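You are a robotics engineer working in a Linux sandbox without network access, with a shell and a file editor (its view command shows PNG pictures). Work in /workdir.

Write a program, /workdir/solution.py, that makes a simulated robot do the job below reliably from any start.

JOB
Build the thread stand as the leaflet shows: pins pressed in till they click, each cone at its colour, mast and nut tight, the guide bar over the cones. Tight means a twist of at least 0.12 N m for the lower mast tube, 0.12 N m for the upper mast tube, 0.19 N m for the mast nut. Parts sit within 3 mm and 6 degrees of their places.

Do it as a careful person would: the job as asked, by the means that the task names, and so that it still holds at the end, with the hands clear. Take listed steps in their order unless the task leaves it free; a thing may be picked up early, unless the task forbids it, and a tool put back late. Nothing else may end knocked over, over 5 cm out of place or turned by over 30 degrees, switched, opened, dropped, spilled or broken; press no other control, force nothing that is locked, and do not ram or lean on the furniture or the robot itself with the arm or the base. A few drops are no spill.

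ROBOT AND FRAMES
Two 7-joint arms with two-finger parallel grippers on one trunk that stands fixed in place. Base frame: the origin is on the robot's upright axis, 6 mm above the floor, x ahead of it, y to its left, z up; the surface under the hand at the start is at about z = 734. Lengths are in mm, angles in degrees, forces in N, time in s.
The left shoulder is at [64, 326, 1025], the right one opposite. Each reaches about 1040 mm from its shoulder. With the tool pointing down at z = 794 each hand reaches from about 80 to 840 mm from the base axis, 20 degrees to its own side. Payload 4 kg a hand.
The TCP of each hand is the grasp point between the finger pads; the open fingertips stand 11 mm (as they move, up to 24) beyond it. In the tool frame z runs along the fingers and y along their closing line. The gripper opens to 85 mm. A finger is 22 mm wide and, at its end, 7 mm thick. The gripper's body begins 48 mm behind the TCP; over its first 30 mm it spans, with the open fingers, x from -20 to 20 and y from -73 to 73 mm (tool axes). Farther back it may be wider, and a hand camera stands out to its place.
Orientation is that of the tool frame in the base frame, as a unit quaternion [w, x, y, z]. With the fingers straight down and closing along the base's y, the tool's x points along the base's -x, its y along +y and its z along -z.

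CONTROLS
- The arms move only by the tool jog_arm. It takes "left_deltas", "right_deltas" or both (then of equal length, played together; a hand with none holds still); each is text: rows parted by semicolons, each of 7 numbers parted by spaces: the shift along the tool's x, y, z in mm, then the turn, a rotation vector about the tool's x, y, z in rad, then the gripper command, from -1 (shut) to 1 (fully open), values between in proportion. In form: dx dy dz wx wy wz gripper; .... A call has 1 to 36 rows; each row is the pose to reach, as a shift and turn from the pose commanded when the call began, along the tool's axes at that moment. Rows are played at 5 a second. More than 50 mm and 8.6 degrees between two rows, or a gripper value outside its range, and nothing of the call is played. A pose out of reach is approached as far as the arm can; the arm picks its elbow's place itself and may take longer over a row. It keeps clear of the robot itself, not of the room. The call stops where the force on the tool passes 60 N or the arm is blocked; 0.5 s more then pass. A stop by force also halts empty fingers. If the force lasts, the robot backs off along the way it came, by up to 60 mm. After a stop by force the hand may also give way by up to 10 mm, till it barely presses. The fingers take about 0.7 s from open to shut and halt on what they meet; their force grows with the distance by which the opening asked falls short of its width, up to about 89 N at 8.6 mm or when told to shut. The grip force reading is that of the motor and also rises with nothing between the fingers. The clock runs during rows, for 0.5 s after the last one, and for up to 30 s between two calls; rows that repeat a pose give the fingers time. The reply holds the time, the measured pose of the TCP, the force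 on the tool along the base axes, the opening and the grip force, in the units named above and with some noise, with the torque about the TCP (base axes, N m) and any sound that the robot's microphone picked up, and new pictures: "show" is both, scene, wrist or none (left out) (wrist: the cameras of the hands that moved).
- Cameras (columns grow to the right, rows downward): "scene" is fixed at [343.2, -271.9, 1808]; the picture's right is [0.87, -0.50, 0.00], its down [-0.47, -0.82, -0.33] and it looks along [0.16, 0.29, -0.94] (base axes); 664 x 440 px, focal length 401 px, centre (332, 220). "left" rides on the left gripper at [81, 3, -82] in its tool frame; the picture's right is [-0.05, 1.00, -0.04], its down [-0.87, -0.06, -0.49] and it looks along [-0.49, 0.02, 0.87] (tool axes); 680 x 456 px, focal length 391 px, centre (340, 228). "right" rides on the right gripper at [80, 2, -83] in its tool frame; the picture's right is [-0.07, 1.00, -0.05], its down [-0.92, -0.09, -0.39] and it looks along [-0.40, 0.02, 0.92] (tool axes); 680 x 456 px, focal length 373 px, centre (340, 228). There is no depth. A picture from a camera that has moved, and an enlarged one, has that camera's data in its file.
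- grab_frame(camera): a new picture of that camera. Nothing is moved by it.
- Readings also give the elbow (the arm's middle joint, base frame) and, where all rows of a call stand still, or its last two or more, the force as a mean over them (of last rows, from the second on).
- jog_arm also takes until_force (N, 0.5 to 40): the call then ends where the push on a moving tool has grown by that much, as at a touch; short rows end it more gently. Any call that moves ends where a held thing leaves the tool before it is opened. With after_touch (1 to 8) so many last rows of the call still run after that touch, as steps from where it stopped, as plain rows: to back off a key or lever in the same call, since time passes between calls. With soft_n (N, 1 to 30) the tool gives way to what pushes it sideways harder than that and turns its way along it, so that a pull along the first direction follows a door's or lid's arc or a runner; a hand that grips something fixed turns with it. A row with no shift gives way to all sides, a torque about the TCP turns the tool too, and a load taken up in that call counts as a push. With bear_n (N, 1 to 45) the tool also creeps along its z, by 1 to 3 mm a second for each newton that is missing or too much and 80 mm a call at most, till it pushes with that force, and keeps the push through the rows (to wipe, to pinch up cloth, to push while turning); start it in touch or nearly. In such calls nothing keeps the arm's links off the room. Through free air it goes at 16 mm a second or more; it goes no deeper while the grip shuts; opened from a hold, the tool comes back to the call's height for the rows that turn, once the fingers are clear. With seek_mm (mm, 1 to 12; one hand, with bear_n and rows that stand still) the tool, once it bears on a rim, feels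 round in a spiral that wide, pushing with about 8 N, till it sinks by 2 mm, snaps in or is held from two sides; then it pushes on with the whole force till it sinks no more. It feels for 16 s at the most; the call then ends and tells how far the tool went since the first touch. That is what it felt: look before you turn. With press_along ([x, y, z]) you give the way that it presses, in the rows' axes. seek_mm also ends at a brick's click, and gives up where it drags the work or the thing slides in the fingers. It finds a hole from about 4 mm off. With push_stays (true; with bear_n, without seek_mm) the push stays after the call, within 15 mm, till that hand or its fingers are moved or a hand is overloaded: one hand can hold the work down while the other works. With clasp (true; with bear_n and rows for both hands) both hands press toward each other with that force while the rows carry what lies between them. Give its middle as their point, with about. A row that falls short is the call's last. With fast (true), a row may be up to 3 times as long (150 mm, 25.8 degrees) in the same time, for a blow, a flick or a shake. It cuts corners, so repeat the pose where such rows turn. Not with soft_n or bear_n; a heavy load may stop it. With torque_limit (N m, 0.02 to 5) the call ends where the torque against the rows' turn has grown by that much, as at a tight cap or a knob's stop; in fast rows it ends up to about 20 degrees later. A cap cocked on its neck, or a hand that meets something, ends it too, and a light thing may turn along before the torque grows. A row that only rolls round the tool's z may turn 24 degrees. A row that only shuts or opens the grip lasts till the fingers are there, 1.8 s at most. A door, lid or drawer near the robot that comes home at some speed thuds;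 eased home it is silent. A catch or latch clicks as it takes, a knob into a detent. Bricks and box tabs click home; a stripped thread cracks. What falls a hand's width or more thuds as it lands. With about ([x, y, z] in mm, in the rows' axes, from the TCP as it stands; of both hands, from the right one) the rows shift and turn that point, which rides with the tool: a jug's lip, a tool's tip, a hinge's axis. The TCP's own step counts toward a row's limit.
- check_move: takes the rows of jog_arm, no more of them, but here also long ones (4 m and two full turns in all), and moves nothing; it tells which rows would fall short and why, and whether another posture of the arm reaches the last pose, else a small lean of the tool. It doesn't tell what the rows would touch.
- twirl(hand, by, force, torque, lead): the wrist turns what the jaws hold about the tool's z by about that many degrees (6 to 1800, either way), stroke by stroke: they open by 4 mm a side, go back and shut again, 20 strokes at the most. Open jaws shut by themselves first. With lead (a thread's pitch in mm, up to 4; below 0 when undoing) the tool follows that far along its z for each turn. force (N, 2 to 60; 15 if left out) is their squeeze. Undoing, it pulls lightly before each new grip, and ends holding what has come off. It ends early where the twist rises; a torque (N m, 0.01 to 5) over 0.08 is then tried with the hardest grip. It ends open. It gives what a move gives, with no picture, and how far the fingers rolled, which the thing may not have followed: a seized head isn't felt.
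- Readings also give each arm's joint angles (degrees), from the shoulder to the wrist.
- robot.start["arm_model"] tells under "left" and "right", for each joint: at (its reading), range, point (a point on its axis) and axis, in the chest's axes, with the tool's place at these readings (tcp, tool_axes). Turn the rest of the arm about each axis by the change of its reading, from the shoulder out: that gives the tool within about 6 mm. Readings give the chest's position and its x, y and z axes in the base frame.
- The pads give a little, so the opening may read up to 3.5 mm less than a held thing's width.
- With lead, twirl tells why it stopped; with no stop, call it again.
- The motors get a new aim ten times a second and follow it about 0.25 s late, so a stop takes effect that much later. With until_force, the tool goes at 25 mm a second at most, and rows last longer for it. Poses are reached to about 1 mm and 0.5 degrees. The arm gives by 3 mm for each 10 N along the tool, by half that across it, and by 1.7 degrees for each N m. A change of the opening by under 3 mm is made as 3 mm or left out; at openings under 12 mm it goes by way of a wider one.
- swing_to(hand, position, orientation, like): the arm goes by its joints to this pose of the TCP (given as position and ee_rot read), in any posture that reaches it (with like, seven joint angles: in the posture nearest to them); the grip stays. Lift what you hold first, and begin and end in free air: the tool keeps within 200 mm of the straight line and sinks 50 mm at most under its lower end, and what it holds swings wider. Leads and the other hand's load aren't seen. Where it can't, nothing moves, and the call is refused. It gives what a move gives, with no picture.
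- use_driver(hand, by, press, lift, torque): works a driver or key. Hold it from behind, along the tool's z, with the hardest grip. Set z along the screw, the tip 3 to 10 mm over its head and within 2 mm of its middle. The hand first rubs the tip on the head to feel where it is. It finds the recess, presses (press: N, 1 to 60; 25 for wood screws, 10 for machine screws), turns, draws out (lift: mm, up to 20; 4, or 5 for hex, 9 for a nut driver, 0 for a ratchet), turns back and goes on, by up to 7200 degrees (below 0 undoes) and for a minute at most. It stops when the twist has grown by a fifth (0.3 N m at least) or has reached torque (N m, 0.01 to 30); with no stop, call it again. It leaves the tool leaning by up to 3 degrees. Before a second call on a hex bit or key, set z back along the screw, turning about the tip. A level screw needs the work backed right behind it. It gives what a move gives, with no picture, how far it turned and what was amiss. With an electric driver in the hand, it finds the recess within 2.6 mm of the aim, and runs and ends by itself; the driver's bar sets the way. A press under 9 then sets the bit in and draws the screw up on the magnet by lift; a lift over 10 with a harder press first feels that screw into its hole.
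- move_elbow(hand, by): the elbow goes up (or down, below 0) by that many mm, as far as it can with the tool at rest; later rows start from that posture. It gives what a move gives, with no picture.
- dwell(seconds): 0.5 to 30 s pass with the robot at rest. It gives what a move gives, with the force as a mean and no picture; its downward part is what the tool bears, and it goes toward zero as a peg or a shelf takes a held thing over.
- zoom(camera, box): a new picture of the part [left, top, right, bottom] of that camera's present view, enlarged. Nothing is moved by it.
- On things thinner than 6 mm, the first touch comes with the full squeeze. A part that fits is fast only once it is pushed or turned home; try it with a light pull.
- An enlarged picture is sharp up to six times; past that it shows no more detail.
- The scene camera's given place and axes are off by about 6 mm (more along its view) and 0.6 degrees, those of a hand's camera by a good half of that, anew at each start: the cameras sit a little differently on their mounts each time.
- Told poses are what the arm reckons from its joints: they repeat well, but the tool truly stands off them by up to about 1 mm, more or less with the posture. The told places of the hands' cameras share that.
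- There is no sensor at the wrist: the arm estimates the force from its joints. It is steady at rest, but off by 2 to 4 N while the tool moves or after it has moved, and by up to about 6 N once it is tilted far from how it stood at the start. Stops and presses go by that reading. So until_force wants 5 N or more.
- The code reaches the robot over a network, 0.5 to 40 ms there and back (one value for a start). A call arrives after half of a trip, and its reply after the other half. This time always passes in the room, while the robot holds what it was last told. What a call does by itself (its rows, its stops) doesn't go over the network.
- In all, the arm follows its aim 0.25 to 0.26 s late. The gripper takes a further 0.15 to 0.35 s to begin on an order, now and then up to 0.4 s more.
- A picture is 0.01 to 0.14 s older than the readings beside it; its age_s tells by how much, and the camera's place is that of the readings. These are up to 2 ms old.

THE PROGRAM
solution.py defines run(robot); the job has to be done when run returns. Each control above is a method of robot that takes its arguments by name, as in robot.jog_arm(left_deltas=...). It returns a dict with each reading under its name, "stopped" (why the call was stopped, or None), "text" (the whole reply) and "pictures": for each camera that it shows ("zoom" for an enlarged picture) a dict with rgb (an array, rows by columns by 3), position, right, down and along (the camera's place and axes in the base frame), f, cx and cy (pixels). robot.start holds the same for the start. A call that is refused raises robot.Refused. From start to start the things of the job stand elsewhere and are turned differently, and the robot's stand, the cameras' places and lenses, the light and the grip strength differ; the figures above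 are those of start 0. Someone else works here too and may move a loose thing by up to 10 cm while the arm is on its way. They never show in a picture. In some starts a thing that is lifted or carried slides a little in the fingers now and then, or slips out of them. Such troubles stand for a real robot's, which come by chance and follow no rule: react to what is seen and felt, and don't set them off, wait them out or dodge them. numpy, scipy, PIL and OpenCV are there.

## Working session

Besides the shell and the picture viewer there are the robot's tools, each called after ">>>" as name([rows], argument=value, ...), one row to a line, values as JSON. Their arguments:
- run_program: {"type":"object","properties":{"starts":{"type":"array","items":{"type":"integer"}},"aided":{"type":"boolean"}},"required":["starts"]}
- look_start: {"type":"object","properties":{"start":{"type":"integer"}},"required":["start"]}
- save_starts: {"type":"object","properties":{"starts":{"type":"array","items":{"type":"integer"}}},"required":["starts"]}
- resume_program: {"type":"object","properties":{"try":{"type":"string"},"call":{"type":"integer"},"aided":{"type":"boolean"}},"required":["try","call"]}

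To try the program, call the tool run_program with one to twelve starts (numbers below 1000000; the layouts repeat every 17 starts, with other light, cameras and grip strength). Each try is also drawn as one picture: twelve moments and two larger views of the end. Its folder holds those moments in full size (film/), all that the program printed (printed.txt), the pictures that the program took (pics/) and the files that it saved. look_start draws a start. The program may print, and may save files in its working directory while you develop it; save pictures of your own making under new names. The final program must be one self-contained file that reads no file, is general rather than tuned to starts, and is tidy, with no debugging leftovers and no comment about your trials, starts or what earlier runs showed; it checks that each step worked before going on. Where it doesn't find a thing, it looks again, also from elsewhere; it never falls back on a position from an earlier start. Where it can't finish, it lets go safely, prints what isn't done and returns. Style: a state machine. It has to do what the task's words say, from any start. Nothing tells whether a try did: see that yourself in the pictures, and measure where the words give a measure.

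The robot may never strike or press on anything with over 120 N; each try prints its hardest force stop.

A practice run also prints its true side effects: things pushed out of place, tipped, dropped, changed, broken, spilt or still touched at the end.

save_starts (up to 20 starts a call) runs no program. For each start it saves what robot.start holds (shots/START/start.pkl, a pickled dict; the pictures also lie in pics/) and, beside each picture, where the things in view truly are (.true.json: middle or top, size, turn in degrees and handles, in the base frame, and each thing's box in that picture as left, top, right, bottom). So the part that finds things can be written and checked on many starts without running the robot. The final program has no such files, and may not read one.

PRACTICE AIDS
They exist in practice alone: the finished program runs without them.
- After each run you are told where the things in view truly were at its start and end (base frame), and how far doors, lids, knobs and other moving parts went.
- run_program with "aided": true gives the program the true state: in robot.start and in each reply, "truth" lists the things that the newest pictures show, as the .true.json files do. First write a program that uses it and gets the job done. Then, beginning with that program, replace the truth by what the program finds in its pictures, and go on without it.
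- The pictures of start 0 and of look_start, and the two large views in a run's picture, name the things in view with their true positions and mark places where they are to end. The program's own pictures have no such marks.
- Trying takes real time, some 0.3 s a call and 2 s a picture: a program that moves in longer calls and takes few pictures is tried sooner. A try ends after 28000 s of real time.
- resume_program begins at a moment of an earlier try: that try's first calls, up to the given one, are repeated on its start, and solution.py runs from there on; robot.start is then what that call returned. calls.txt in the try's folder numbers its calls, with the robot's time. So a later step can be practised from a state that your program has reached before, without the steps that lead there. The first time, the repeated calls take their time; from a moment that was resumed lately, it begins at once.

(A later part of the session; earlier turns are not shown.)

```bash
cd /workdir; cat src/50_bench.py src/60_planning.py
```

```text
# ------------------------------------------------------------------- bench

WORK_AREA = Grid((250, -850), (930, 750))
SURE, LIKELY = 0.42, 0.24


class Step:
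    """A part to mount, and its seat in the base's frame.

    On its way down, the part meets what it goes onto at the height mouth over the seat, and
    rests at the height play till it is pressed home or turned home with the given twist."""

    def __init__(self, number, shape, seat, onto=None, play=0.0, twist=None):
        self.number, self.shape, self.seat = number, shape, Pose(seat)
        self.onto, self.play, self.twist = onto, play, twist
        self.mouth = onto.seat.p[2] + onto.shape.length - seat[2] if onto else 10.1
        self.done, self.tries = False, 0


class Kit:
    """The parts of the stand, and the leaflet's steps."""

    def __init__(self, size, colours):
        self.size, self.base, self.bar = size, Base(size), Bar(size)
        self.cones = [Lathe(f"{colour} cone", CONE, colour, size, (50, 70), (58, 73), (32, 55))
                      for colour in colours]
        self.upper = Lathe("upper mast tube", UPPER, "brass", size, (68, 94))
        self.lower = Lathe("lower mast tube", LOWER, "steel", size, (68, 94))
        self.holder = Lathe("cone holder", HOLDER, "black", size, (6.5, 17))
        self.pin = Lathe("pin", PIN, "steel", size, (44, 70))
        self.nut = Lathe("mast nut", NUT, "black", size, (3, 11.5))
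        self.shapes = [*self.cones, self.upper, self.lower, self.holder, self.bar, self.pin, self.nut]
        holes, stud, up = self.base.holes, self.base.stud, UP * size
        pins = [Step(2, self.pin, hole - 10.1 * up, play=7) for hole in holes]
        lower = Step(3, self.lower, stud, play=3.5, twist=0.22)
        holders = [Step(4, self.holder, pin.seat.p + 13.1 * up, pin) for pin in pins]
        cones = [Step(5, cone, pin.seat.p + 17 * up, pin) for cone, pin in zip(self.cones, pins)]
        upper = Step(6, self.upper, stud + 96.5 * up, lower, play=3.5, twist=0.22)
        bar = Step(7, self.bar, stud + 193.5 * up, upper)
        nut = Step(8, self.nut, stud + 209.5 * up, upper, play=7, twist=0.32)
        self.steps = [*pins, lower, *holders, *cones, upper, bar, nut]


class Bench:
    """What is known of the table and of the things on it."""

    def __init__(self):
        self.table, self.kit, self.base = 740.0, None, None
        self.loose, self.mistaken = [], []
        self.leaflet = self.clutter = np.zeros((0, 3))
        self.bare = self.first_roughness = None

    def mounted(self, base=None):
        return [Part(step.shape, (base or self.base.pose) * step.seat)
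                for step in self.kit.steps if step.done]

    def seat(self, step):
        return self.base.pose * step.seat

    def on_seat(self, part, step):
        """Whether a part has gone onto its place, even if it is not yet home."""
        error = self.seat(step).inverse() * part.pose
        return norm(error.p[:2]) < 3 and -3 < error.p[2] < step.play + 3 and error.tilt < 7

    def parts(self, without=None):
        return [part for part in self.loose + self.mounted() if part is not without]

    def missing(self, shape):
        wanted = sum(step.shape is shape for step in self.kit.steps)
        return wanted - sum(part.shape is shape for part in self.parts())

    def obstacles(self, without=None):
        parts = [self.base, *self.parts(without)] if self.base else []
        return np.vstack([self.leaflet, *(part.skin for part in parts)])

    def map_table(self, views):
        """Notes where the table is bare, and where the boards have pegs, racks or rims."""
        search = Search(views, WORK_AREA)
        if self.first_roughness is None:
            self.first_roughness = self.roughness(search)
        cells = WORK_AREA.points(np.argwhere(np.ones(WORK_AREA.shape))).reshape(*WORK_AREA.shape, 3)
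        under_base = (abs(self.base.pose.local(cells)[..., :2]) < self.base.shape.half + 19).all(2)
        plain = (search.share("plain", self.table + 3) > 0.5) | under_base
        patches, _ = ndimage.label(ndimage.binary_opening(plain, iterations=4))
        self.bare = ndimage.binary_closing(patches == np.median(patches[under_base]))
        rough = cells[(search.share("plain", self.table + 15) < 0.5) & ~self.bare]
        known = cKDTree(np.vstack([part.skin[:, :2] for part in [self.base, *self.parts()]]))
        self.clutter = rough[known.query(rough[:, :2])[0] > 5] + UP * (self.table + 21)

    def roughness(self, search):
        return np.array([search.share("rough", self.table + height) for height in (5, 13, 21)])

    def changed(self, search):
        """The cells near which something has come to lie since the table was first seen."""
        now = self.roughness(search)
        news = ((now > 0.7) * (now - self.first_roughness)).clip(0).mean(0)
        return ndimage.maximum_filter(ndimage.gaussian_filter(news, 1.5), 31) > 0.25

    def rests(self, shape, manner):
        """The poses in which a shape may stand, lean or lie."""
        levels = table, board, higher = self.table + np.array([0, 1.1, 2.2]) * BOARD_HEIGHT
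        if shape is self.kit.bar:
            level = {"stands": board + 1, "leans": table, "lies": higher}[manner]
            return [shape.rest(2, way, level) for way in range(0, 360, 3)]
        squat = shape.length < 2 * shape.radius
        if manner == "stands":
            return [shape.rest(0, 0, level) for level in levels]
        if manner == "leans":
            stances = [(20, table)] if shape.radius > 12 else []
        else:
            stances = [(shape.lying_tilt, level) for level in levels]
            stances += [(shape.lying_tilt + propped, table) for propped in (-16, 12)]
        ways = range(0, 360, 20 if squat else 8)
        return ([shape.rest(tilt, way, level) for tilt, level in stances for way in ways]
                + [shape.rest(180, 0, level) for level in levels if squat])

    def check_parts(self, views, parts):
        """Forgets those of the loose parts that the pictures don't show where they were."""
        for part in parts:
            seen = fit(part, views, (3, 2, 1, 1), (1, 1, 1), (1, 1, 1), screens=self.parts(part))
            self.loose.remove(part)
            self.accept([seen], 0.7 * part.score)

    def find_parts(self, views, around=None, anywhere=False):
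        """Looks for the parts that are missing: on their seats, standing, leaning or lying."""
        kit, search, candidates = self.kit, Search(views, WORK_AREA), []
        for step in kit.steps:
            if step.tries and not step.done:
                part = Part(step.shape, self.seat(step).shifted(UP * step.play / 2))
                candidates.append(fit(part, views, (4, 3, 2, 1, 1), (1, 1, 3), (2, 2, 4)))
        self.accept(candidates, SURE)
        area = ~WORK_AREA.near(self.leaflet[self.leaflet[:, 2] > self.table + 25], 9)
        if around is not None:
            area &= WORK_AREA.near([around], 190)
        changed = anywhere or self.changed(search)
        for manner, shape in itertools.product(("stands", "leans", "lies"), kit.shapes):
            if not self.missing(shape):
                continue
            allowed = area & ~WORK_AREA.near([part.middle for part in self.parts()], 10)
            cap = [("pale", UP * 81 * kit.size)] * (manner == "lies" and shape in kit.cones)
            poses = search.guesses(shape, self.rests(shape, manner), self.missing(shape) + 4,
                                   shape.spots + cap, allowed & (manner == "stands" or changed))
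            if manner == "lies" and shape is not kit.bar:
                poses += [pose.turned(turn(180 * pose.R[:, 0]), pose.at(shape.middle)) for pose in poses]
            if manner != "stands":
                poses = [search.polish(shape, pose) for pose in poses]
            candidates += [fit(Part(shape, pose), views, (2, 3, 2, 1.5, 1, 1), (2, 2, 2), (2, 2, 2),
                               screens=self.parts()) for pose in poses]
            LOG(manner, shape.name, [(c.middle.round().tolist(), round(c.pose.tilt), round(float(c.score), 2)) for c in sorted(candidates,key=lambda c:-c.score) if c.shape is shape][:3]) if poses and not anywhere else 0
            faint = shape in (kit.pin, kit.lower) and anywhere
            self.accept([part for part in candidates if part.shape is shape], LIKELY if faint else SURE)
        self.accept(candidates, LIKELY)

    def accept(self, candidates, score):
        for part in sorted(candidates, key=lambda part: -part.score):
            taken = self.parts() + [other for other in self.mistaken if other.shape is part.shape]
            if self.missing(part.shape) and part.score > score and not any(map(part.overlaps, taken)):
                if part.pose.tilt < 3 and part.shape is not self.kit.bar:
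                    part.pose = Pose(part.middle - part.shape.middle)
                self.loose.append(part)

    def find_base(self, views):
        """Looks for the base plate. The first time, it tells the kit's size and order of colours."""
        search, shape = Search(views, WORK_AREA), self.kit.base if self.kit else Base(1)
        levels = self.table + (np.zeros(1) if self.kit else np.arange(-24, 25, 8))
        rests = [shape.rest(0, way, level) for level in levels for way in range(0, 360, 2)]
        for label, colour in itertools.product(shape.labels[[0, 3]], ("red", "blue", "green")):
            for pose in search.guesses(shape, rests, 2, [(colour, label)] + shape.spots):
                base = fit(Part(shape, pose), views, (8, 5, 3, 2, 1, 1), (6, 6, 6), (0, 0, 2),
                           0 if self.kit else 0.03, screens=self.mounted(pose) if self.kit else ())
                if base.score > 0.5:
                    self.kit = self.kit or Kit(base.size, read_labels(views, base))
                    self.base, base.shape, base.size = base, self.kit.base, 1.0
                    self.table = base.pose.p[2] - BASE_HEIGHT * self.kit.size
                    return
        raise Setback("the base is not found")


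def read_labels(views, base):
    """The colours of the base's labels, in the order of its holes."""
    labels = base.pose.at(base.shape.labels * base.size)
    votes = {colour: sum(sample(view.paints[colour], view.project(labels)[None])[0] for view in views)
             for colour in COLOURS}
    return max(itertools.permutations(COLOURS),
               key=lambda order: sum(int(votes[colour][k]) for k, colour in enumerate(order)))


def find_leaflet(points, table):
    """Points all over the leaflet, a card folded like a tent, from the features printed on it."""
    points = points[(abs(points - [800, 0, table + 190]) < [500, 800, 160]).all(1)]
    if len(points) < 30:
        raise Setback("the leaflet is not found")
    a, b, c = points[np.random.default_rng(0).integers(len(points), size=(3, 200))]
    normals = np.cross(b - a, c - a)
    near = abs(dot(points - a[:, None], unit(normals)[:, None])) < 4
    points = points[near[np.argmax(near.sum(1) * (norm(normals) > 1))]]
    normal = np.linalg.svd(points - points.mean(0), full_matrices=False)[2][2]
    along = unit(np.cross(UP, normal))
    face = Pose(points.mean(0), np.c_[along, np.cross(normal, along), normal])
    low, high = np.sort(face.local(points), 0)[[2, -3]]
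    front = face.at(sheet((low + high) / 2, *((high - low)[:2] / 2 + 40), 12))
    ridge, back = front[np.argmax(front[:, 2])], np.cross(UP, along)
    return np.vstack([front, front - 2 * np.outer((front - ridge) @ back, back)])

# ---------------------------------------------------------------- planning

CRUISE, HOVER, LEEWAY = 150.0, 18.0, 11.0

# A way to take a part: the tool's pose, and the part's width between the fingers.
Grasp = collections.namedtuple("Grasp", "cost arm part pose width")


def gaps(points, boxes):
    """How near the points come to each of the boxes, up to 40 mm."""
    points = points[((points > boxes.min((0, 1)) - 40) & (points < boxes.max((0, 1)) + 40)).all(1)]
    outside = np.maximum(boxes[:, :1] - points, points - boxes[:, 1:]).clip(0)
    return np.sqrt(dot(outside, outside).min(1, initial=1600))


def cheapest(options):
    return min(options, key=lambda option: option[0], default=None)


class Planner:
    """Chooses poses and ways for the hands that are within reach and clear of things."""

    def __init__(self, bench, arms):
        self.bench, self.arms, self.failed = bench, arms, []

    def raised(self, pose, load=None, height=CRUISE):
        """The pose, lifted till the hand and its load are that high over the table."""
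        points = np.vstack([*corners(hand_boxes(40)), *([load.skin] if load else [])])
        return pose.shifted(UP * max(0, self.bench.table + height - pose.at(points)[:, 2].min()))

    @staticmethod
    def above(pose, load):
        """The pose, lifted till the open fingers are well over the part that they were round."""
        tips = pose.at(corners(hand_boxes(40)[:2]))[..., 2].min()
        return pose.shifted(UP * (pose.at(load.skin)[:, 2].max() + 28 - tips))

    def cost(self, arm, pose, width, load, obstacles):
        """How awkward it is to take up or put down a load at this pose; inf if it can't be."""
        if arm.strain(pose.p, pose.R) > 1:
            return np.inf
        stops = [pose, self.above(pose, load), self.raised(pose, load)]
        strain = arm.strain(np.array([stop.p for stop in stops]), pose.R).max()
        boxes = hand_boxes(width + LEEWAY)
        if strain > 1 or pose.at(corners(boxes[8:]))[..., 2].min() < self.bench.table + 30:
            return np.inf
        room = gaps(pose.local(obstacles), boxes)
        if room.min() < 1.5:
            return np.inf
        failures = sum(int(abs(pose.R[:, 1] @ bad.R[:, 1]) > 0.85) + int(pose.R[:, 0] @ bad.R[:, 0] > 0.85)
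                       for bad in self.failed if norm(bad.p - pose.p) < 25)
        return 2 * strain**2 + 4 * np.sum((1 - room / 10).clip(0) ** 3) + 1.5 * failures

    def grasps(self, arm, part, tilts=None):
        """The ways for an arm to take a part, with the tool tilted against the part's axis."""
        if tilts is None:
            tilts = range(-45, 46, 9) if part.pose.tilt < 45 else range(-180, 180, 10)
        obstacles, clutter = (points[norm(points - part.middle) < far] for points, far in
                              ((self.bench.obstacles(part), 330), (self.bench.clutter, 90)))
        skin = part.skin
        hindrance = (0.3 * (arm.watched is not None)
                     + np.clip(arm.sign * (self.bench.base.middle - part.middle)[1] / 300, 0, 2))
        for rank, grip in enumerate(part.shape.grips):
            boxes, tip = hand_boxes(grip.width + LEEWAY), fingertip(grip.width)
            stretch = part.pose.at(np.linspace(grip.low, grip.high, 20))
            for tilt, yaw in itertools.product(tilts, grip.yaws):
                R = tool_axes(yaw, heading(yaw + 90.0) * tilt)
                pad = grip.low + UP * (11 * abs(R[2, 0]) + 10 * max(0, -R[2, 2]))
                pose = part.pose * Pose(pad - R[:, 2] * (tip - 10), R)
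                lean = 180 - pose.tilt
                if lean > 52 or abs(pose.R[2, 1]) > 0.3:
                    continue
                lack = skin[:, 2].min() + 1.5 - pose.at(corners(boxes[:2]))[..., 2].min()
                pose = pose.shifted(pose.axis * max(0, lack) / pose.axis[2])
                x, _, z = pose.local(stretch).T
                bite = np.minimum(tip - z, 11 - abs(x)).max()
                if bite < 2 or gaps(pose.local(skin), boxes).min() < 1:
                    continue
                cost = self.cost(arm, pose, grip.width, Part(part.shape, pose.inverse() * part.pose), obstacles)
                if cost < np.inf:
                    x, y, z = pose.local(clutter).T
                    snags = np.sum((abs(x) < 13) & (abs(abs(y) - boxes[0, 0, 1] - 3) < 8) & (z < tip))
                    cost += ((lean / 35) ** 2 + 4 * abs(pose.R[2, 1]) + 1 / bite + 0.1 * rank
                             + 1.5 * snags / (snags + 10) + self.detour(arm, arm.pose, pose) + hindrance)
                    yield Grasp(cost, arm, part, pose, grip.width)

    @staticmethod
    def detour(arm, start, end):
        return abs(arm.posture(end.p, end.R)[2] - arm.posture(start.p, start.R)[2]) / 1500

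    def placing(self, arm, load, width, goal, obstacles, start):
        """The best pose of the tool to hold its load at the goal, with its cost, or None."""
        screwed = any(step.twist for step in self.bench.kit.steps if step.shape is load.shape)
        options = []
        for yaw in load.shape.turns:
            pose = goal * Pose(R=turn(UP * yaw)) * load.pose.inverse()
            cost = self.cost(arm, pose, width, load, obstacles)
            if cost < np.inf and pose.at(corners(hand_boxes(width)))[..., 2].min() > self.bench.table:
                lean = 180 - pose.tilt
                cost += (lean / 45) ** 2 + 0.9 * (screwed and lean > 3) + self.detour(arm, start, pose)
                options.append((cost, pose))
        return cheapest(options)

    def transfer(self, grasps, goal):
        """The grasp that is best for bringing a part to the goal, or None."""
        best, placings = None, {}
        for grasp in sorted(grasps, key=lambda grasp: grasp.cost):
            if best and grasp.cost > best.cost:
                break
            load = Part(grasp.part.shape, grasp.pose.inverse() * grasp.part.pose)
            hold = (grasp.arm, *np.r_[load.pose.p, load.middle, 20 * load.pose.axis].round())
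            if hold not in placings:
                placings[hold] = self.placing(grasp.arm, load, grasp.width, goal,
                                              self.bench.obstacles(grasp.part), grasp.pose)
            if placings[hold] and (not best or grasp.cost + placings[hold][0] < best.cost):
                best = grasp._replace(cost=grasp.cost + placings[hold][0])
        return best

    def all_grasps(self, parts, tilts=None):
        return [grasp for arm in self.arms for part in parts for grasp in self.grasps(arm, part, tilts)]

    def stages(self, part, lying=False):
        """The part put down at bare spots of the table, the handiest first."""
        shape, table = part.shape, self.bench.table
        if isinstance(shape, Bar):
            rests = [shape.rest(3.7, way, table) for way in range(0, 360, 30)]
        elif lying:
            rests = [shape.rest(shape.lying_tilt, way, table) for way in range(0, 360, 60)]
        else:
            rests = [shape.rest(0, 0, table)]
        room = ndimage.distance_transform_edt(self.bench.bare) * WORK_AREA.step
        others = cKDTree(self.bench.obstacles(part)[:, :2])
        places = WORK_AREA.points(np.argwhere(room[::8, ::8] > 15) * 8)
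        ways = norm((places - part.middle)[:, :2]) + 1.5 * norm((places - [520, 0, 0]) * [1, 0.7, 0])
        used = {rest: [] for rest in rests}
        for place, rest in itertools.product(places[np.argsort(ways)], rests):
            stage = Part(shape, rest.shifted(place))
            if (all(norm(place - other) > 90 for other in used[rest])
                    and WORK_AREA.read(room, stage.skin).min() > 8
                    and others.query(stage.skin[::5, :2])[0].min() > 20):
                used[rest].append(place)
                yield stage

    def way_round(self, part, seat):
        """A grasp and a place to put a part down, from where it can be taken better."""
        grasps = self.all_grasps([part])
        for lying in (False, True):
            for stage in itertools.islice(self.stages(part, lying), 60):
                grasp = self.transfer(grasps, stage.pose)
                upright = stage.shape.rest(0, 0, self.bench.table).shifted(stage.middle * [1, 1, 0])
                if grasp and self.transfer(self.all_grasps([stage]), upright if lying else seat):
                    return grasp, stage.pose
        raise Setback(f"the {part.shape.name} can't be taken to its place")

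    def clear(self, arm, pose, obstacles, margin):
        """Whether the hand and its load keep that far from everything."""
        room = gaps(pose.local(obstacles), hand_boxes(max(arm.opening, arm.width))).min()
        if arm.load:
            skin = arm.load.shape.skin
            box = np.array([[skin.min(0), skin.max(0)]])
            room = min(room, gaps((pose * arm.load.pose).local(obstacles), box)[0])
        return room > margin

    def routes(self, arm, goal):
        """Stops that lead up, across and down to the goal; the lowest way first."""
        def climb(pose, height):
            top = self.raised(pose, arm.load, height)
            span = top.p - WRIST * top.axis - arm.shoulder
            excess = span[2] - np.sqrt(max(STRETCH**2 - span[:2] @ span[:2], 0))
            if excess <= 0 or top.p[2] < pose.p[2] + 1:
                return [top]
            inward = norm(span[:2]) - np.sqrt(STRETCH**2 - span[2] ** 2)
            return [top.shifted(-UP * min(excess, top.p[2] - pose.p[2])),
                    top.shifted(-inward * heading(azimuth(span)))]

        obstacles = self.bench.obstacles()
        for height in np.arange(CRUISE, 360, 40):
            up, down = climb(arm.pose, height), climb(goal, height)[::-1]
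            across = [up[-1], *arm.course([up[-1], down[0]], 25, 12)]
            if all(self.clear(arm, pose, obstacles, 15) for pose in across):
                yield [*up, *down, goal]

    def viewpoints(self, arm, target, yaw, slant, distance):
        """Poses near the wanted one from which the camera looks at the target."""
        obstacles = self.bench.obstacles()
        for farther, aside, flatter in itertools.product(
                (0, 70, 140, 220, 320), (0, -15, 15, -30, 30, -50, 50), (0, -7, 7, -15)):
            pose = arm.viewpoint(target, yaw + aside * arm.sign, slant + flatter, distance + farther)
            if (arm.strain(pose.p, pose.R) < 0.9 and arm.posture(pose.p, pose.R)[0] > 380
                    and self.raised(pose, arm.load).p[2] == pose.p[2]
                    and self.clear(arm, pose, obstacles, 30)):
                yield pose

    def apart(self, arm, pose, other, way):
        """Whether an arm at a pose leaves room for the other one on its way."""
        def bones(arm, pose):
            hand = pose.at([(0, 0, 0), (80, 0, -90), (0, 0, -100), (0, 0, -200), (0, 0, -WRIST)])
            return np.vstack([hand, np.linspace(hand[-1], arm.shoulder + UP * 450, 8)[1:4]])

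        passed = np.vstack([bones(other, stop) for stop in way])
        return norm(bones(arm, pose)[:, None] - passed).min() > 215

    def shortfall(self, base):
        """By how much the arms fail to get a hand upright over the mast, with the base here."""
        wrist = (base * self.bench.kit.steps[-1].seat).p + UP * (75 + WRIST)
        return min(norm(wrist - arm.shoulder) for arm in self.arms) - STRETCH

    def drag(self):
        """The shortest pull on the base's stud that brings it within reach over bare table."""
        base, options = self.bench.base, []
        for way in heading(np.arange(90.0, 271.0, 10.0)):
            pose = base.pose
            for length in range(5, 200, 5):
                stud = pose.at(base.shape.stud)
                lever = stud - pose.p
                trail = np.degrees(np.cross(lever, 5 * way)[2] / (85**2 + lever @ lever))
                pose = pose.turned(turn(UP * trail), stud).shifted(5 * way)
                if not WORK_AREA.read(self.bench.bare, pose.at(base.shape.skin)).all():
                    break
                options.append((length + 5 * max(0, self.shortfall(pose) + 12), length * way))
        return cheapest(options)
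```

```bash
cd /workdir; cat src/30_vision.py src/35_finding.py
```

```text
# ------------------------------------------------------------------ vision

def camera_pose(picture):
    axes = np.stack([picture["right"], picture["down"], picture["along"]], 1)
    return Pose(picture["position"], Rotation.from_matrix(axes).as_matrix())


def fingertip(width):
    """How far the fingertips stand beyond the TCP at this opening."""
    return np.sqrt(57.15**2 - (width / 2 - 5.9) ** 2) - 32.85


def hand_boxes(width):
    """The hand as boxes (lowest and highest corner) in the tool's frame, the fingers first."""
    y, z = width / 2, fingertip(width)
    finger = np.array([[(-11, y, z - 16), (11, y + 7.6, z)],
                       [(-11, y, z - 37), (11, y + 14, z - 16)],
                       [(-19.5, y, z - 57), (19.5, y + 33, z - 37)],
                       [(-19.5, 8 + y / 5, -48), (19.5, 56 + y / 2.5, z - 57)]])
    fingers = np.stack([finger, np.sort(finger * [1, -1, 1], 1)], 1).reshape(-1, 2, 3)
    palm, body = [(-20, -73, -78), (20, 73, -48)], [(-42, -48, -140), (42, 48, -76)]
    camera, wrist = [(40, -32, -135), (120, 32, -64)], [(-65, -50, -360), (50, 50, -95)]
    return np.vstack([fingers, [palm, body, camera, wrist]])


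def corners(boxes):
    return boxes[..., list(itertools.product((0, 1), repeat=3)), range(3)]


class View:
    """A picture from a hand's camera."""

    def __init__(self, arm, picture):
        self.arm, self.tool, self.hinges, self.width = arm, arm.told, arm.hinges, arm.width
        self.rgb, self.told = np.asarray(picture["rgb"], np.uint8), camera_pose(picture)
        self.f, self.centre = picture["f"], np.array([picture["cx"], picture["cy"]]) - 0.5
        self.size = np.array(self.rgb.shape[1::-1])
        self.place_camera()

    def place_camera(self):
        self.camera = self.arm.trued(self.told, self.hinges).nudged(self.arm.lens_error)
        self.open = np.pad(np.ones(self.size[::-1] - 8, np.uint8), 4)
        self.blank(self.arm.trued(self.tool, self.hinges), hand_boxes(self.width)[:6])

    def blank(self, tool, boxes):
        """Leaves out what a hand hides."""
        for outline in self.project(tool.at(corners(boxes + [[-1], [1]]))):
            cv2.fillConvexPoly(self.open, cv2.convexHull(outline.astype(np.int32)), 0)

    def project(self, points):
        rays = self.camera.local(points)
        return self.centre + self.f * rays[..., :2] / np.maximum(rays[..., 2:], 5)

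    def rays(self, pixels):
        return unit(np.c_[(pixels - self.centre) / self.f, np.ones(len(pixels))])

    def shows(self, points):
        u, v = np.moveaxis(np.clip(self.project(points) + 0.5, 0, self.size - 1).astype(int), -1, 0)
        return self.open[v, u] > 0

    def sees(self, part):
        return self.shows(part.pose.at(part.shape.skin[::7])).mean() > 0.3

    def smooth(self):
        return cv2.GaussianBlur(self.rgb.astype(np.float32), (0, 0), 0.8) + 25

    def grain(self):
        """The way that edges run at each pixel: a vector of their doubled angle, 0 to 1 long."""
        light = np.log(self.smooth)
        gx, gy = (cv2.Sobel(light, -1, *way, scale=0.25) for way in ((1, 0), (0, 1)))
        xx, yy, xy = dot(gx, gx), dot(gy, gy), dot(gx, gy)
        faint = 0.003 + 4 * np.quantile((xx + yy)[::4, ::4], 0.3)
        return np.dstack([xx - yy, 2 * xy]) * (self.open / (xx + yy + faint))[..., None]

    def paints(self):
        """Where each paint may be. Plain is clear of edges, white is lighter than its ground."""
        hsv = cv2.cvtColor((self.smooth - 25).clip(0, 254) / 255, cv2.COLOR_RGB2HSV)
        hsv[..., 0] = (hsv[..., 0] + 60) % 360 - 60
        masks = {paint: cv2.inRange(hsv, *bounds) & self.open for paint, bounds in PAINTS.items()}
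        light = np.log(cv2.GaussianBlur(self.smooth, (0, 0), 1))
        contrast = cv2.morphologyEx(light, cv2.MORPH_GRADIENT, np.ones((7, 7))).max(2)
        relief = cv2.morphologyEx(light[..., 2], cv2.MORPH_TOPHAT, np.ones((41, 41)))
        masks["plain"], masks["rough"] = self.open & (contrast < 0.15), self.open & (contrast > 0.15)
        masks["steel"] &= contrast > 0.1
        masks["white"] = masks["pale"] & (relief > 0.11)
        return masks

    def from_above(self, image, grid, level):
        """An image of this view laid onto the cells of a level plane."""
        plane = self.camera.R.T @ np.c_[[0, grid.step, 0], [grid.step, 0, 0],
                                        np.r_[grid.corner, level] - self.camera.p]
        lens = np.c_[[self.f, 0, 0], [0, self.f, 0], [*self.centre, 1]]
        return cv2.warpPerspective(image, lens @ plane, grid.shape[::-1],
                                   flags=cv2.WARP_INVERSE_MAP | cv2.INTER_NEAREST)

    def trace(self, part, screens=()):
        """A part's edges in this picture: points, pixels, normals and lengths."""
        edges = part.shape.edges(part.pose.local(self.camera.p)) * part.size
        points = part.pose.at(edges[:, :3] + part.shape.middle * (1 - part.size))
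        pixels = self.project(points)
        along = self.project(points + 0.1 * edges[:, 3:] @ part.pose.R.T) - pixels
        lengths = 10 * norm(along) * self.camera.local(points)[:, 2] / self.f
        for screen in screens:
            lengths = lengths * ~screen.hides(points, self.camera.p)
        return points, pixels, unit(along)[:, ::-1] * [1, -1], lengths

    def probe(self, pixels, normals, reach):
        """The nearest clear edge along each normal: how far it is, and how well it agrees."""
        count = int(np.clip(2 * reach + 2, 4, 30))
        step = max(1.0, (2 * reach + 2) / count)
        ways = np.arange(-count, count + 1) * step
        spots = pixels[:, None] + ways[:, None] * normals[:, None]
        aside = normals[:, None, ::-1] * [1, -1]
        shades = sum(sample(self.smooth, spots + k * aside) for k in (-1.2, 0, 1.2))
        slopes = norm(shades[:, 2:] - shades[:, :-2])
        a, b, c = slopes[:, :-2], slopes[:, 1:-1], slopes[:, 2:]
        peaks = (b >= a) & (b > c)
        offsets = ways[2:-2] + peaks * step * (a - c) / np.minimum(2 * (a - 2 * b + c), -1e-6)
        agree = peaks * dot(sample(self.grain, spots[:, 2:-2]), doubled(normals)[:, None]).clip(0)
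        best = np.arange(len(pixels)), np.argmax(agree * b**0.3 * np.exp(-0.5 * (offsets / reach) ** 2), 1)
        return offsets[best], agree[best]


def sample(image, pixels):
    return cv2.remap(image, np.ascontiguousarray(pixels, np.float32), None, cv2.INTER_LINEAR)


def doubled(normals):
    x, y = normals.T
    return np.c_[x * x - y * y, 2 * x * y]


def calibrate(arms, views):
    """Finds how the cameras truly sit, so that the rays to the same features meet.

    Returns the points where they meet."""
    sift = cv2.SIFT_create(900, contrastThreshold=0.015, enable_precise_upscale=True)
    features = []
    for view in views:
        keys, marks = sift.detectAndCompute(cv2.cvtColor(view.rgb, cv2.COLOR_RGB2GRAY),
                                            cv2.erode(view.open, np.ones((25, 25))))
        features.append((view.rays(np.array([key.pt for key in keys]).reshape(-1, 2)), marks))
    pairs, rays = [], []
    for i, j in itertools.combinations([k for k, f in enumerate(features) if len(f[0]) > 2], 2):
        for best, second in cv2.BFMatcher().knnMatch(features[i][1], features[j][1], 2):
            if best.distance < 0.72 * second.distance:
                pairs.append((i, j))
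                rays.append((features[i][0][best.queryIdx], features[j][0][best.trainIdx]))
    pairs, rays = np.array(pairs), np.array(rays)

    def meet(errors):
        cameras = [v.told.nudged(errors.reshape(2, 6)[arms.index(v.arm)]) for v in views]
        p, q = np.array([c.p for c in cameras])[pairs.T]
        r, s = np.einsum("nkij,nkj->kni", np.array([c.R for c in cameras])[pairs], rays)
        across = np.cross(r, s)
        far_r, far_s = (dot(np.cross(q - p, w), across) / dot(across, across) for w in (s, r))
        gaps = dot(q - p, unit(across)) / np.hypot(far_r, far_s) * views[0].f
        sound = (np.minimum(far_r, far_s) > 120) & (norm(across) > 0.15)
        return gaps, p + r * far_r[:, None], sound

    spread = np.tile([3, 3, 6, 0.35, 0.35, 0.35], 2)
    errors = np.zeros(12)
    for limit, blur in ((14, 3), (4, 1), (1.5, 0.3)):
        gaps, _, sound = meet(errors)
        keep = sound & (abs(gaps) < limit)
        pairs, rays = pairs[keep], rays[keep]
        errors = least_squares(lambda e: np.r_[meet(e)[0], 0.1 * e / spread], errors,
                               loss="cauchy", f_scale=blur, x_scale=spread).x
    for arm, error in zip(arms, errors.reshape(2, 6)):
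        arm.lens_error = error
    for view in views:
        view.place_camera()
    gaps, points, _ = meet(errors)
    return points[abs(gaps) < 0.6]


class Part:
    """A shape at a pose, and how well the pictures bear that out (0 to 1)."""

    def __init__(self, shape, pose):
        self.shape, self.pose, self.score, self.size = shape, pose, 0.0, 1.0

    def nudge(self, change, axes):
        turned = self.pose.turned(turn(axes @ change[3:6]), self.middle)
        self.pose, self.size = turned.shifted(axes @ change[:3]), self.size + change[6]

    @property
    def middle(self):
        return self.pose.at(self.shape.middle)

    @property
    def skin(self):
        return self.pose.at(self.shape.skin)

    def hides(self, points, eye):
        if not isinstance(self.shape, Lathe):
            return np.zeros(len(points), bool)
        points, rays = self.pose.local(points), unit(eye - points) @ self.pose.R
        ends = np.sort(([0.1, self.shape.length - 0.1] - points[:, 2:]) / (rays[:, 2:] + 1e-9))
        nearest = -dot(points[:, :2], rays[:, :2]) / (dot(rays[:, :2], rays[:, :2]) + 1e-9)
        ways = np.clip(nearest, *ends.T)
        passed = points + ways[:, None] * rays
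        return norm(passed[:, :2]) < self.shape.radius_at(passed[:, 2]) + 1.5

    def overlaps(self, other):
        a, b = (np.array([p.pose.at(spot) for _, spot in p.shape.spots]) for p in (self, other))
        girth = sum(np.median(p.shape.r) if isinstance(p.shape, Lathe) else 5 for p in (self, other))
        return norm((a[:, None] - b)[..., :2]).min() < girth


class Misfit:
    """How far the edges in a picture lie from those of a part, in units of the reach."""

    def __init__(self, view, part, reach, screens=()):
        self.points, pixels, normals, lengths = view.trace(part, screens)
        mm = view.camera.local(self.points)[:, 2].clip(5) / view.f
        span = max(1.0, reach / np.median(mm))
        offsets, agree = view.probe(pixels, normals, span)
        self.table = np.c_[offsets / span, agree, lengths * view.shows(self.points)]
        pull = np.c_[normals, -dot(normals, pixels - view.centre) / view.f] @ view.camera.R.T
        self.pull = pull / (mm * span)[:, None]

    def effects(self, about, axes):
        """How its edges move with a shift, a turn in degrees, and a growth of the part."""
        arms = self.points - about
        twists = np.radians(np.cross(arms, self.pull))
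        return np.c_[self.pull @ axes, twists @ axes, dot(arms, self.pull)]


def settle(table, effects, moved):
    """The step that best removes the misfit, and how well each edge then fits."""
    misses, agree, lengths = table.T
    step = np.zeros_like(moved)
    for _ in range(8):
        weighted = effects.T * (agree * lengths / (1 + 3 * (misses - effects @ step) ** 2) ** 2)
        step = np.linalg.solve(weighted @ effects + np.eye(len(step)), weighted @ misses - moved)
    return step, agree * np.exp(-(misses - effects @ step) ** 2)


def fit(part, views, reaches, shift, twist=(0, 0, 0), growth=0.0, axes=np.eye(3), screens=()):
    """A copy of the part, moved till its edges lie on those in the pictures.

    It looks for edges within each of the reaches (mm) in turn. Shift and twist (along and
    about the axes) and growth tell how far off the part is likely to be."""
    part = Part(part.shape, part.pose)
    spread, moved = np.r_[shift, twist, growth], np.zeros(7)
    views = [view for view in views if view.sees(part)]
    for reach in reaches if views else ():
        misfits = [Misfit(view, part, reach, screens) for view in views]
        effects = np.vstack([m.effects(part.middle, axes) for m in misfits]) * spread
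        table = np.vstack([m.table for m in misfits])
        step, support = settle(table, effects, moved)
        across = (unit(np.vstack([m.pull for m in misfits])) @ part.pose.R @ part.shape.long_way) ** 2
        lengths = table[:, 2:] * np.c_[np.ones_like(across), across]
        part.score = np.sqrt(np.prod(support @ lengths / (lengths.sum(0) + [30, 5])))
        part.nudge(step * spread, axes)
        moved += step
    return part


def refine_calibration(arms, views, parts):
    """Improves the errors of the cameras and the joints with the edges of parts that are found."""
    spread = np.r_[np.tile([1, 1, 2, 0.15, 0.15, 0.15, 0], 2), np.full(14, 0.06),
                   np.tile([2, 2, 2, 1, 1, 1, 0.005], len(parts))]
    moved = np.zeros_like(spread)
    for reach in (3, 2, 1.5, 1, 1):
        tables, effects = [], []
        for (k, part), view in itertools.product(enumerate(parts), views):
            if view.sees(part):
                misfit, side = Misfit(view, part, reach), arms.index(view.arm)
                block = np.zeros((len(misfit.points), 4 + len(parts), 7))
                block[:, side] = -misfit.effects(view.camera.p, view.camera.R)
                for joint, (point, axis) in enumerate(view.hinges):
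                    block[:, 2 + side, joint] = -misfit.effects(point, np.eye(3))[:, 3:6] @ axis
                block[:, 4 + k] = misfit.effects(part.middle, np.eye(3))
                tables.append(misfit.table)
                effects.append(block.reshape(len(block), -1) * spread)
        step, _ = settle(np.vstack(tables), np.vstack(effects), moved)
        moved += step
        changes = (step * spread).reshape(-1, 7)
        for side, arm in enumerate(arms):
            arm.lens_error += changes[side, :6]
            arm.joint_error += changes[2 + side]
        for part, change in zip(parts, changes[4:]):
            part.nudge(change, np.eye(3))
        for view in views:
            view.place_camera()


class Grid:
    """Square cells that cover a rectangle of the table."""

    def __init__(self, corner, far_corner, step=2.0):
        self.corner, self.step = np.array(corner, float), step
        self.shape = tuple(((far_corner - self.corner) / step).astype(int).tolist())

    def points(self, cells):
        return np.pad(self.corner + self.step * cells, ((0, 0), (0, 1)))

    def near(self, points, distance):
        """The cells that lie within a distance of any of the points."""
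        cells = np.zeros(self.shape, np.uint8)
        for point in points:
            row, column = np.rint((point[:2] - self.corner) / self.step).astype(int).tolist()
            cv2.circle(cells, (column, row), round(distance / self.step), 1, -1)
        return cells > 0

    def read(self, image, points):
        """An image's values at points; 0 outside of it."""
        cells = np.rint((points[..., :2] - self.corner) / self.step).astype(int)
        within = np.clip(cells, 0, np.subtract(self.shape, 1))
        return image[within[..., 0], within[..., 1]] * (within == cells).all(-1)


class Search:
    """Looks for shapes at every cell of a grid, in several pictures at once."""

    def __init__(self, views, grid):
        self.views, self.grid, self.shares = views, grid, {}

    def share(self, paint, level):
        """Which share of the pictures shows this paint at each cell of a level."""
        if (paint, level) not in self.shares:
            seen = sum(v.from_above(v.open, self.grid, level) for v in self.views)
            painted = sum(v.from_above(v.paints[paint], self.grid, level) for v in self.views)
            self.shares[paint, level] = painted / np.maximum(seen, 1.5, dtype=np.float32)
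        return self.shares[paint, level]

    def match(self, shape, rest, places):
        """How well the pictures' edges follow a shape's, at places near each other."""
        centre = places.mean(0)
        support, total = np.zeros((2, len(places)))
        for view in self.views:
            if not view.shows(rest.at(shape.middle) + places[::9]).any():
                continue
            points, _, normals, lengths = view.trace(Part(shape, rest.shifted(centre)))
            marks = np.searchsorted(np.cumsum(lengths), (np.arange(40) + 0.5) / 40 * lengths.sum())
            rays = (view.camera.local(points[marks]).astype(np.float32)
                    + ((places - centre) @ view.camera.R).astype(np.float32)[:, None])
            lens = np.c_[[view.f, 0, 0], [0, view.f, 0], [*view.centre, 1], np.zeros(3)]
            pixels = cv2.perspectiveTransform(rays, lens)
            grain = sample(view.grain, pixels).reshape(len(places), -1)
            support += grain @ doubled(normals[marks]).ravel().astype(np.float32) * lengths.sum() / 40
            total += sample(view.open, pixels).sum(1) * lengths.sum() / 40
        return support / (total + 0.4 * total.max() + 1)

    def polish(self, shape, pose):
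        """The pose near the given one in which the shape matches best."""
        shifts = np.mgrid[-4.5:5:1.5, -4.5:5:1.5, -7.5:8:2.5].reshape(3, -1).T
        dice, best = np.random.default_rng(0), -1
        for spread in (0, 0, *np.geomspace(9, 1, 50)):
            trial = pose.turned(turn(dice.normal(0, spread, 3)), pose.at(shape.middle))
            scores = self.match(shape, trial, shifts)
            if scores.max() > best:
                best, pose = scores.max(), trial.shifted(shifts[scores.argmax()])
        return pose

    def guesses(self, shape, rests, count, spots, allowed=None):
        """The likeliest poses of a shape that rests in one of the given ways."""
        best, choice = np.zeros(self.grid.shape), np.zeros(self.grid.shape, int)
        for index, rest in enumerate(rests):
            cells = None
            for paint, spot in spots or shape.spots:
                spot = rest.at(spot)
                share = self.share(paint, 4 * round(spot[2] / 4))
                if cells is None:
                    cells = np.argwhere(share > 0.45) - np.rint(spot[:2] / self.grid.step).astype(int)
                    cells = cells[((cells >= 0) & (cells < self.grid.shape)).all(1)]
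                cells = cells[self.grid.read(share, self.grid.points(cells) + spot) > 0.45]
            if allowed is not None:
                cells = cells[allowed[tuple(cells.T)]]
            tiles = cells // 40 @ [1, 1000]
            for tile in np.unique(tiles):
                near = cells[tiles == tile]
                scores = self.match(shape, rest, self.grid.points(near))
                better = scores > best[tuple(near.T)]
                best[tuple(near[better].T)], choice[tuple(near[better].T)] = scores[better], index
        peaks = np.argwhere((best == ndimage.maximum_filter(best, 9)) & (best > 0.08))
        peaks = peaks[np.argsort(-best[tuple(peaks.T)])[:count]]
        return [rests[choice[tuple(cell)]].shifted(place)
                for cell, place in zip(peaks, self.grid.points(peaks))]
```

```bash
cd /workdir; cat dev/rec.py dev/data.py dev/ed.py dev/lg.sh dev/build.sh dev/f1.py; ls runs
```

```text
# ---- recorder (development only)
import pickle as _pk, time as _tm, builtins as _bi
cv2.setNumThreads(1)
def _pack(r):
    r=dict(r); r['pictures']={k:{**{a:b for a,b in p.items() if a!='rgb'},'png':cv2.imencode('.png',np.ascontiguousarray(p['rgb']))[1]} for k,p in (r.get('pictures') or {}).items()}; return r
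class _Rec:
    def __init__(s,robot): s._r=robot; s.Refused=robot.Refused; s.start=robot.start; s.n=0; s.sim=0; s.t0=_tm.time(); s.f=open('calls.pks','wb'); s.put(('start',{},_pack(robot.start),0))
    def put(s,x): _pk.dump(x,s.f); s.f.flush()
    def __getattr__(s,name):
        def call(**kw):
            t=_tm.time(); s.n+=1
            if s.n>1500 or t-s.t0>3300: raise RuntimeError('dev guard')
            try: r=getattr(s._r,name)(**kw)
            except s.Refused as e: s.put((name,kw,str(e),0)); raise
            s.sim=r.get('time_s',s.sim); s.put((name,kw,_pack(r),_tm.time()-t))
            if name=='check_move' and 'every row' not in r['text']: LOG('CHECK',r['text'][-330:].replace('\n',' '))
            if r.get('heard') not in(None,'snap'): LOG('HEARD',r['heard'])
            return r
        return call
def LOG(*a):
    a=[f'{x:.2f}' if isinstance(x,float) else x for x in a]
    if a[0]=='>' and a[1] in('recover','choose','search','inspect'): _dump(a[1])
    if a[0]=='>': _bi.print(f'>{a[1]}',end=' ',file=_log,flush=True)
    else: _bi.print(f'[{_R.n} {_R.sim:.0f}/{_tm.time()-_R.t0:.0f}s]',*a,file=_log,flush=True)
def SHOW(views,parts):
    ims=[]
    for v in views:
        im=v.rgb[...,::-1].copy()
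        for p in parts:
            if not v.shows(p.skin).any(): continue
            m=Misfit(v,p,.7)
            for q,(e,a,l) in zip(v.project(m.points),m.table):
                if l>0: cv2.circle(im,tuple(np.round(q*16).astype(int).tolist()),12,(0,255,0) if a*np.exp(-e*e)>.3 else (255,0,255),-1,cv2.LINE_AA,4)
        im[cv2.Canny(v.open*255,50,100)>0]=(255,255,0)
        ims.append(cv2.resize(im,(680,456)))
    if ims: cv2.imwrite(f'show{_R.n:04d}.jpg',np.hstack(ims))
_seen=[]
def print(*a):
    LOG('!!',*a)
    if _seen.count(a)<2: _bi.print(f'[{_R.n}]',*(str(x)[:110] for x in a))
    _seen.append(a)
def _dump(tag):
    b=_B; keep=b.robot; b.robot=None
    for a in b.arms: a.robot=None
    class P(_pk.Pickler):
        def persistent_id(s,o):
            if isinstance(o,type) and globals().get(o.__name__) is o: return o.__name__
            if isinstance(o,View): return 'None'
    try: P(open(f'state{_R.n:04d}_{tag}.pkl','wb')).dump(b)
    except Exception as e: _bi.print('dump',repr(e),file=_log)
    b.robot=keep
    for a in b.arms: a.robot=keep
def run(robot):
    global _R,_log,_B
    np.set_printoptions(precision=1,suppress=True,linewidth=200,legacy='1.25')
    _R=_Rec(robot); _log=open('log.txt','w')
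    _B=Builder(_R); _B.run()
import glob,pickle,sys,time,os
for f in sorted(glob.glob('/workdir/src/*.py')): exec(compile(open(f).read(),f,'exec'))
np.set_printoptions(precision=2,suppress=True,linewidth=220)
cv2.setNumThreads(1)
def unpack(r):
    if isinstance(r,str): return r
    r=dict(r); r['pictures']={k:{**p,'rgb':cv2.imdecode(p['png'],1)} for k,p in r['pictures'].items()}; return r
class Fake: pass
SETS={int(f.split('start')[1].split('/')[0]):f for f in sorted(glob.glob('/workdir/runs/01[5-7]*/calls.pkl'))}
SETS.pop(33)
def load(s,cal=True):
    f=SETS.get(s,s); L=pickle.load(open(f,'rb')); rb=Fake(); rb.start=unpack(L[0][2]); A=[Arm(rb,k) for k in('left','right')]; V=[]; T=[]
    for n,kw,r,t in L:
        if isinstance(r,str): continue
        for x in r.get('truth') or []:
            if not any(y['name']==x['name'] and norm(np.subtract(y['centre'],x['centre']))<15 for y in T): T.append(x)
        if 'left_position' in r:
            for a in A: a.read(r)
        if n=='grab_frame': a=A[kw['camera']=='right']; V.append(View(a,unpack(r)['pictures'][a.side]))
    pts=None; c=f.replace('calls.pkl','cal.pkl')
    if cal:
        if not os.path.exists(c): pts=calibrate(A,V); pickle.dump(([a.lens_error for a in A],pts),open(c,'wb'))
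        e,pts=pickle.load(open(c,'rb'))
        for a,x in zip(A,e): a.lens_error=x
        for v in V: v.place_camera()
    return A,V,T,pts
def overlay(v,parts,crop=None,sc=1,reach=1):
    im=v.rgb[...,::-1].copy(); o=np.zeros(2)
    if crop is not None:
        c,h=crop; h=h*v.f/v.camera.local(c)[2]; o=v.project(c)-h; sc=sc/(2*h)
        im=cv2.warpAffine(im,np.array([[sc,0,-o[0]*sc],[0,sc,-o[1]*sc]]),(int(round(2*h*sc)),)*2,flags=cv2.INTER_CUBIC)
    for p in parts:
        if not v.sees(p): continue
        m=Misfit(v,p,reach)
        for q,(e,a,l) in zip((v.project(m.points)-o)*sc,m.table):
            if l>0: cv2.circle(im,tuple(np.round(q*16).astype(int)),14,(0,255,0) if a*np.exp(-e*e)>.3 else (0,0,255),-1,cv2.LINE_AA,4)
    return im
def mosaic(ims,cols,f='/workdir/v/a.png'):
    ims=list(ims); ims+=[ims[0]*0]*(-len(ims)%cols); cv2.imwrite(f,np.vstack([np.hstack(ims[i:i+cols]) for i in range(0,len(ims),cols)]))
def truthparts(s,V,T):
    p,R,z=pickle.load(open(SETS[s].replace('calls','base'),'rb')); out=[Part(Base(z),Pose(p,R))]
    K=[(Lathe(c,CONE,c,z),c+' th') for c in COLOURS]+[(Lathe('hold',HOLDER,'black',z),'holder'),(Lathe('up',UPPER,'brass',z),'upper'),(Lathe('low',LOWER,'steel',z),'lower'),(Lathe('pin',PIN,'steel',z),'spool pin'),(Lathe('nut',NUT,'black',z),'nut')]
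    for sh,key in K: out+=[Part(sh,Pose(x['centre']-sh.middle)) for x in T if key in x['name'] and 'board' not in x['name'] and x['tilt']==0]
    return out

def LOG(*a): print(*a)
def SHOW(*a): pass
def calls(run):
    f=open(glob.glob(f'/workdir/runs/{run}')[0]+'/calls.pks','rb'); L=[]
    while True:
        try: L.append(pickle.load(f))
        except Exception: return L
def views_of(L,A,a,b):
    V=[]
    for i,(n,kw,r,t) in enumerate(L[:b+1]):
        if isinstance(r,str): continue
        if 'left_position' in r and i>=a-40:
            for x in A: x.read(r)
        if n in('grab_frame','zoom') and i>=a and kw['camera']!='scene': x=A[kw['camera']=='right']; V.append(View(x,list(unpack(r)['pictures'].values())[0])); V[-1].n=i
    return V
def state(run,n):
    class U(pickle.Unpickler):
        def persistent_load(s,k): return globals().get(k)
    return U(open(sorted(glob.glob(f'/workdir/runs/{run}/state{n:04d}*'))[0],'rb')).load()
import glob
def sub(a,b):
    fs=[f for f in glob.glob('/workdir/src/*.py') if a in open(f).read()]
    assert len(fs)==1 and open(fs[0]).read().count(a)==1,(a,fs)
    s=open(fs[0]).read(); open(fs[0],'w').write(s.replace(a,b))
def fn(name,new,cls=None):
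    """replace a def (up to the next def/class/blank-dedent)"""
    import ast
    hits=[]
    for f in glob.glob('/workdir/src/*.py'):
        t=ast.parse(open(f).read())
        for n in t.body:
            for m in ([n] if cls is None else [])+(n.body if isinstance(n,ast.ClassDef) and cls in(None,n.name) else []):
                if isinstance(m,(ast.FunctionDef,ast.ClassDef)) and m.name==name: hits.append((f,min([m.lineno]+[d.lineno for d in m.decorator_list]),m.end_lineno))
    assert len(hits)==1,(name,hits)
    f,a,b=hits[0]; L=open(f).read().split('\n'); new=new.strip('\n')
    L[a-1:b+(not new)]=new.split('\n') if new else []; open(f,'w').write('\n'.join(L))
#!/bin/sh
# lg.sh RUN from to [width]: log lines by call number
awk -v a=$2 -v b=$3 '{ if (match($0,/\[[0-9]+ [0-9]+\//)) { n=substr($0,RSTART+1,RLENGTH)+0; if (n>=a && n<=b) print } }' /workdir/runs/$1/log.txt | sed -E 's/([0-9]\.[0-9]{2})[0-9]+/\1/g; s/\.0([],])/\1/g; s/  +/ /g; s/\[([0-9]+) [0-9]+\/[0-9]+s\]/#\1/' | cut -c1-${4:-200}
#!/bin/sh
# build.sh dev|final
cd /workdir
if [ "$1" = final ]; then cat src/*.py | grep -v -E '^\s*(LOG|SHOW)\(' > solution.py; else cat src/*.py dev/rec.py > solution.py; fi
python3 -c "import ast;ast.parse(open('solution.py').read())"; wc -l solution.py
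# kinematic dry run of the state machine
exec(open('/workdir/dev/p1.py').read())
class FR:
    class Refused(Exception): pass
    def __init__(s,start): s.start=start; s.r=dict(start); s.t=0; s.B=None
    def pose(s,k): return Pose(s.r[k+'_position'],Rotation.from_quat(np.roll(s.r[k+'_ee_rot'],-1)).as_matrix())
    def set(s,k,P):
        a=s.B.arms[k=='right']; s.r[k+'_position']=P.p; s.r[k+'_ee_rot']=np.roll(Rotation.from_matrix(P.R).as_quat(),1); s.r[k+'_joint angles']=[0,20,0,70,0,80,-a.sign*a.posture(P.p,P.R)[2]]
    def rows(s,kw):
        k='left' if 'left_deltas' in kw else 'right'; R=np.array([[float(x) for x in r.split()] for r in kw[k+'_deltas'].split(';')]); assert len(R)<=36
        return k,R,[s.pose(k)*Pose(r[:3],turn(np.degrees(r[3:6]))) for r in R]
    def check_move(s,**kw):
        k,R,P=s.rows(kw); a=s.B.arms[k=='right']; m=max(a.strain(p.p,p.R) for p in P)
        if m>1.2: LOG('!!check',m,[np.round(a.posture(p.p,p.R)) for p in P if a.strain(p.p,p.R)==m][0])
        return {'text':'every row is in reach' if m<=1.2 else ''}
    def jog_arm(s,**kw):
        k,R,P=s.rows(kw); f=3 if kw.get('fast') else 1; B=s.B
        for a,b in zip([s.pose(k)]+P,P): assert norm(a.p-b.p)<50*f and np.degrees(Rotation.from_matrix(a.R.T@b.R).magnitude())<8.6*f,(a.p,b.p)
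        s.set(k,P[-1]); s.t+=len(R)/5+.5; w=(R[-1,6]+1)*42.5
        if 'until_force' in kw and B.arm.load: s.set(k,B.place)
        s.r[k+'_width']=w or (B.grasp.width if B.grasp else 7.6); return {**s.r,'stopped':None,'text':'snap'}
    def swing_to(s,hand,position,orientation,like): s.set(hand,Pose(position,Rotation.from_quat(np.roll(orientation,-1)).as_matrix())); return s.r
    def twirl(s,**k): return {**s.r,'stopped':'torque asked for'}
class FV:
    camera=Pose()
    def blank(*a): pass
Arm.snap=lambda *a:FV()
def fit(part,*a,**k): p=Part(part.shape,part.pose); p.score=.6-1e-4*abs(wrap(azimuth(p.pose.R[:,0])-yaw0)); return p
def LOG(*a):
    global o
    if VERB: print(*a)
    if a[0] in('drag','!!check'): o+=f' {a}'
    if a[0]=='PLAN': o+=f' {a[1].replace("cone h","h").replace("mast n","n")[:2]}{a[2][0].upper()}{a[3]:.1f}{a[7][:1]}'+('>ST' if a[8] is not None else '')
def SHOW(*a): pass
calibrate=refine_calibration=lambda *a:None
sel=[int(a) for a in sys.argv[2:]] or [s for s in sorted(SETS) if s not in(2,18)]; VERB=len(sel)==1
for s in sel[int(sys.argv[1])::2]:
    A,B0,P=bench(s); rb=FR(A[0].robot.start); b=rb.B=Builder(rb); o=f'{s}:'; t=time.time(); yaw0=azimuth(B0.base.pose.R[:,0]); B0.base.score=.7
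    find_leaflet=lambda *a:B0.leaflet
    def fb(v): b.bench.kit,b.bench.base,b.bench.table=B0.kit,B0.base,B0.table
    def fp(v,g):
        if g is WORK_AREA: b.bench.loose=B0.loose
        elif b.stage and b.bench.missing(b.step.shape): b.bench.loose.append(Part(b.step.shape,b.stage))
    b.bench.find_base=fb; b.bench.find_parts=fp; b.bench.check_parts=b.bench.map_table=lambda *a:None; b.bench.bare=B0.bare
    b.run(); print(o,'sim %.0fs real %.0fs'%(rb.t,time.time()-t),flush=True)
003_start4
006_start15
007_start15
008_start15
009_start15
010_start15
011_start15
012_start15
013_start15
014_start15
015_start18
015_start2
016_start17
016_start20
016_start21
016_start22
016_start23
016_start24
016_start25
016_start26
017_start19
017_start25
017_start26
017_start27
017_start28
017_start29
017_start30
017_start31
017_start32
017_start33
017_start35
018_start15
018_start23
019_start15
019_start23
020_start21
020_start23
020_start24
```

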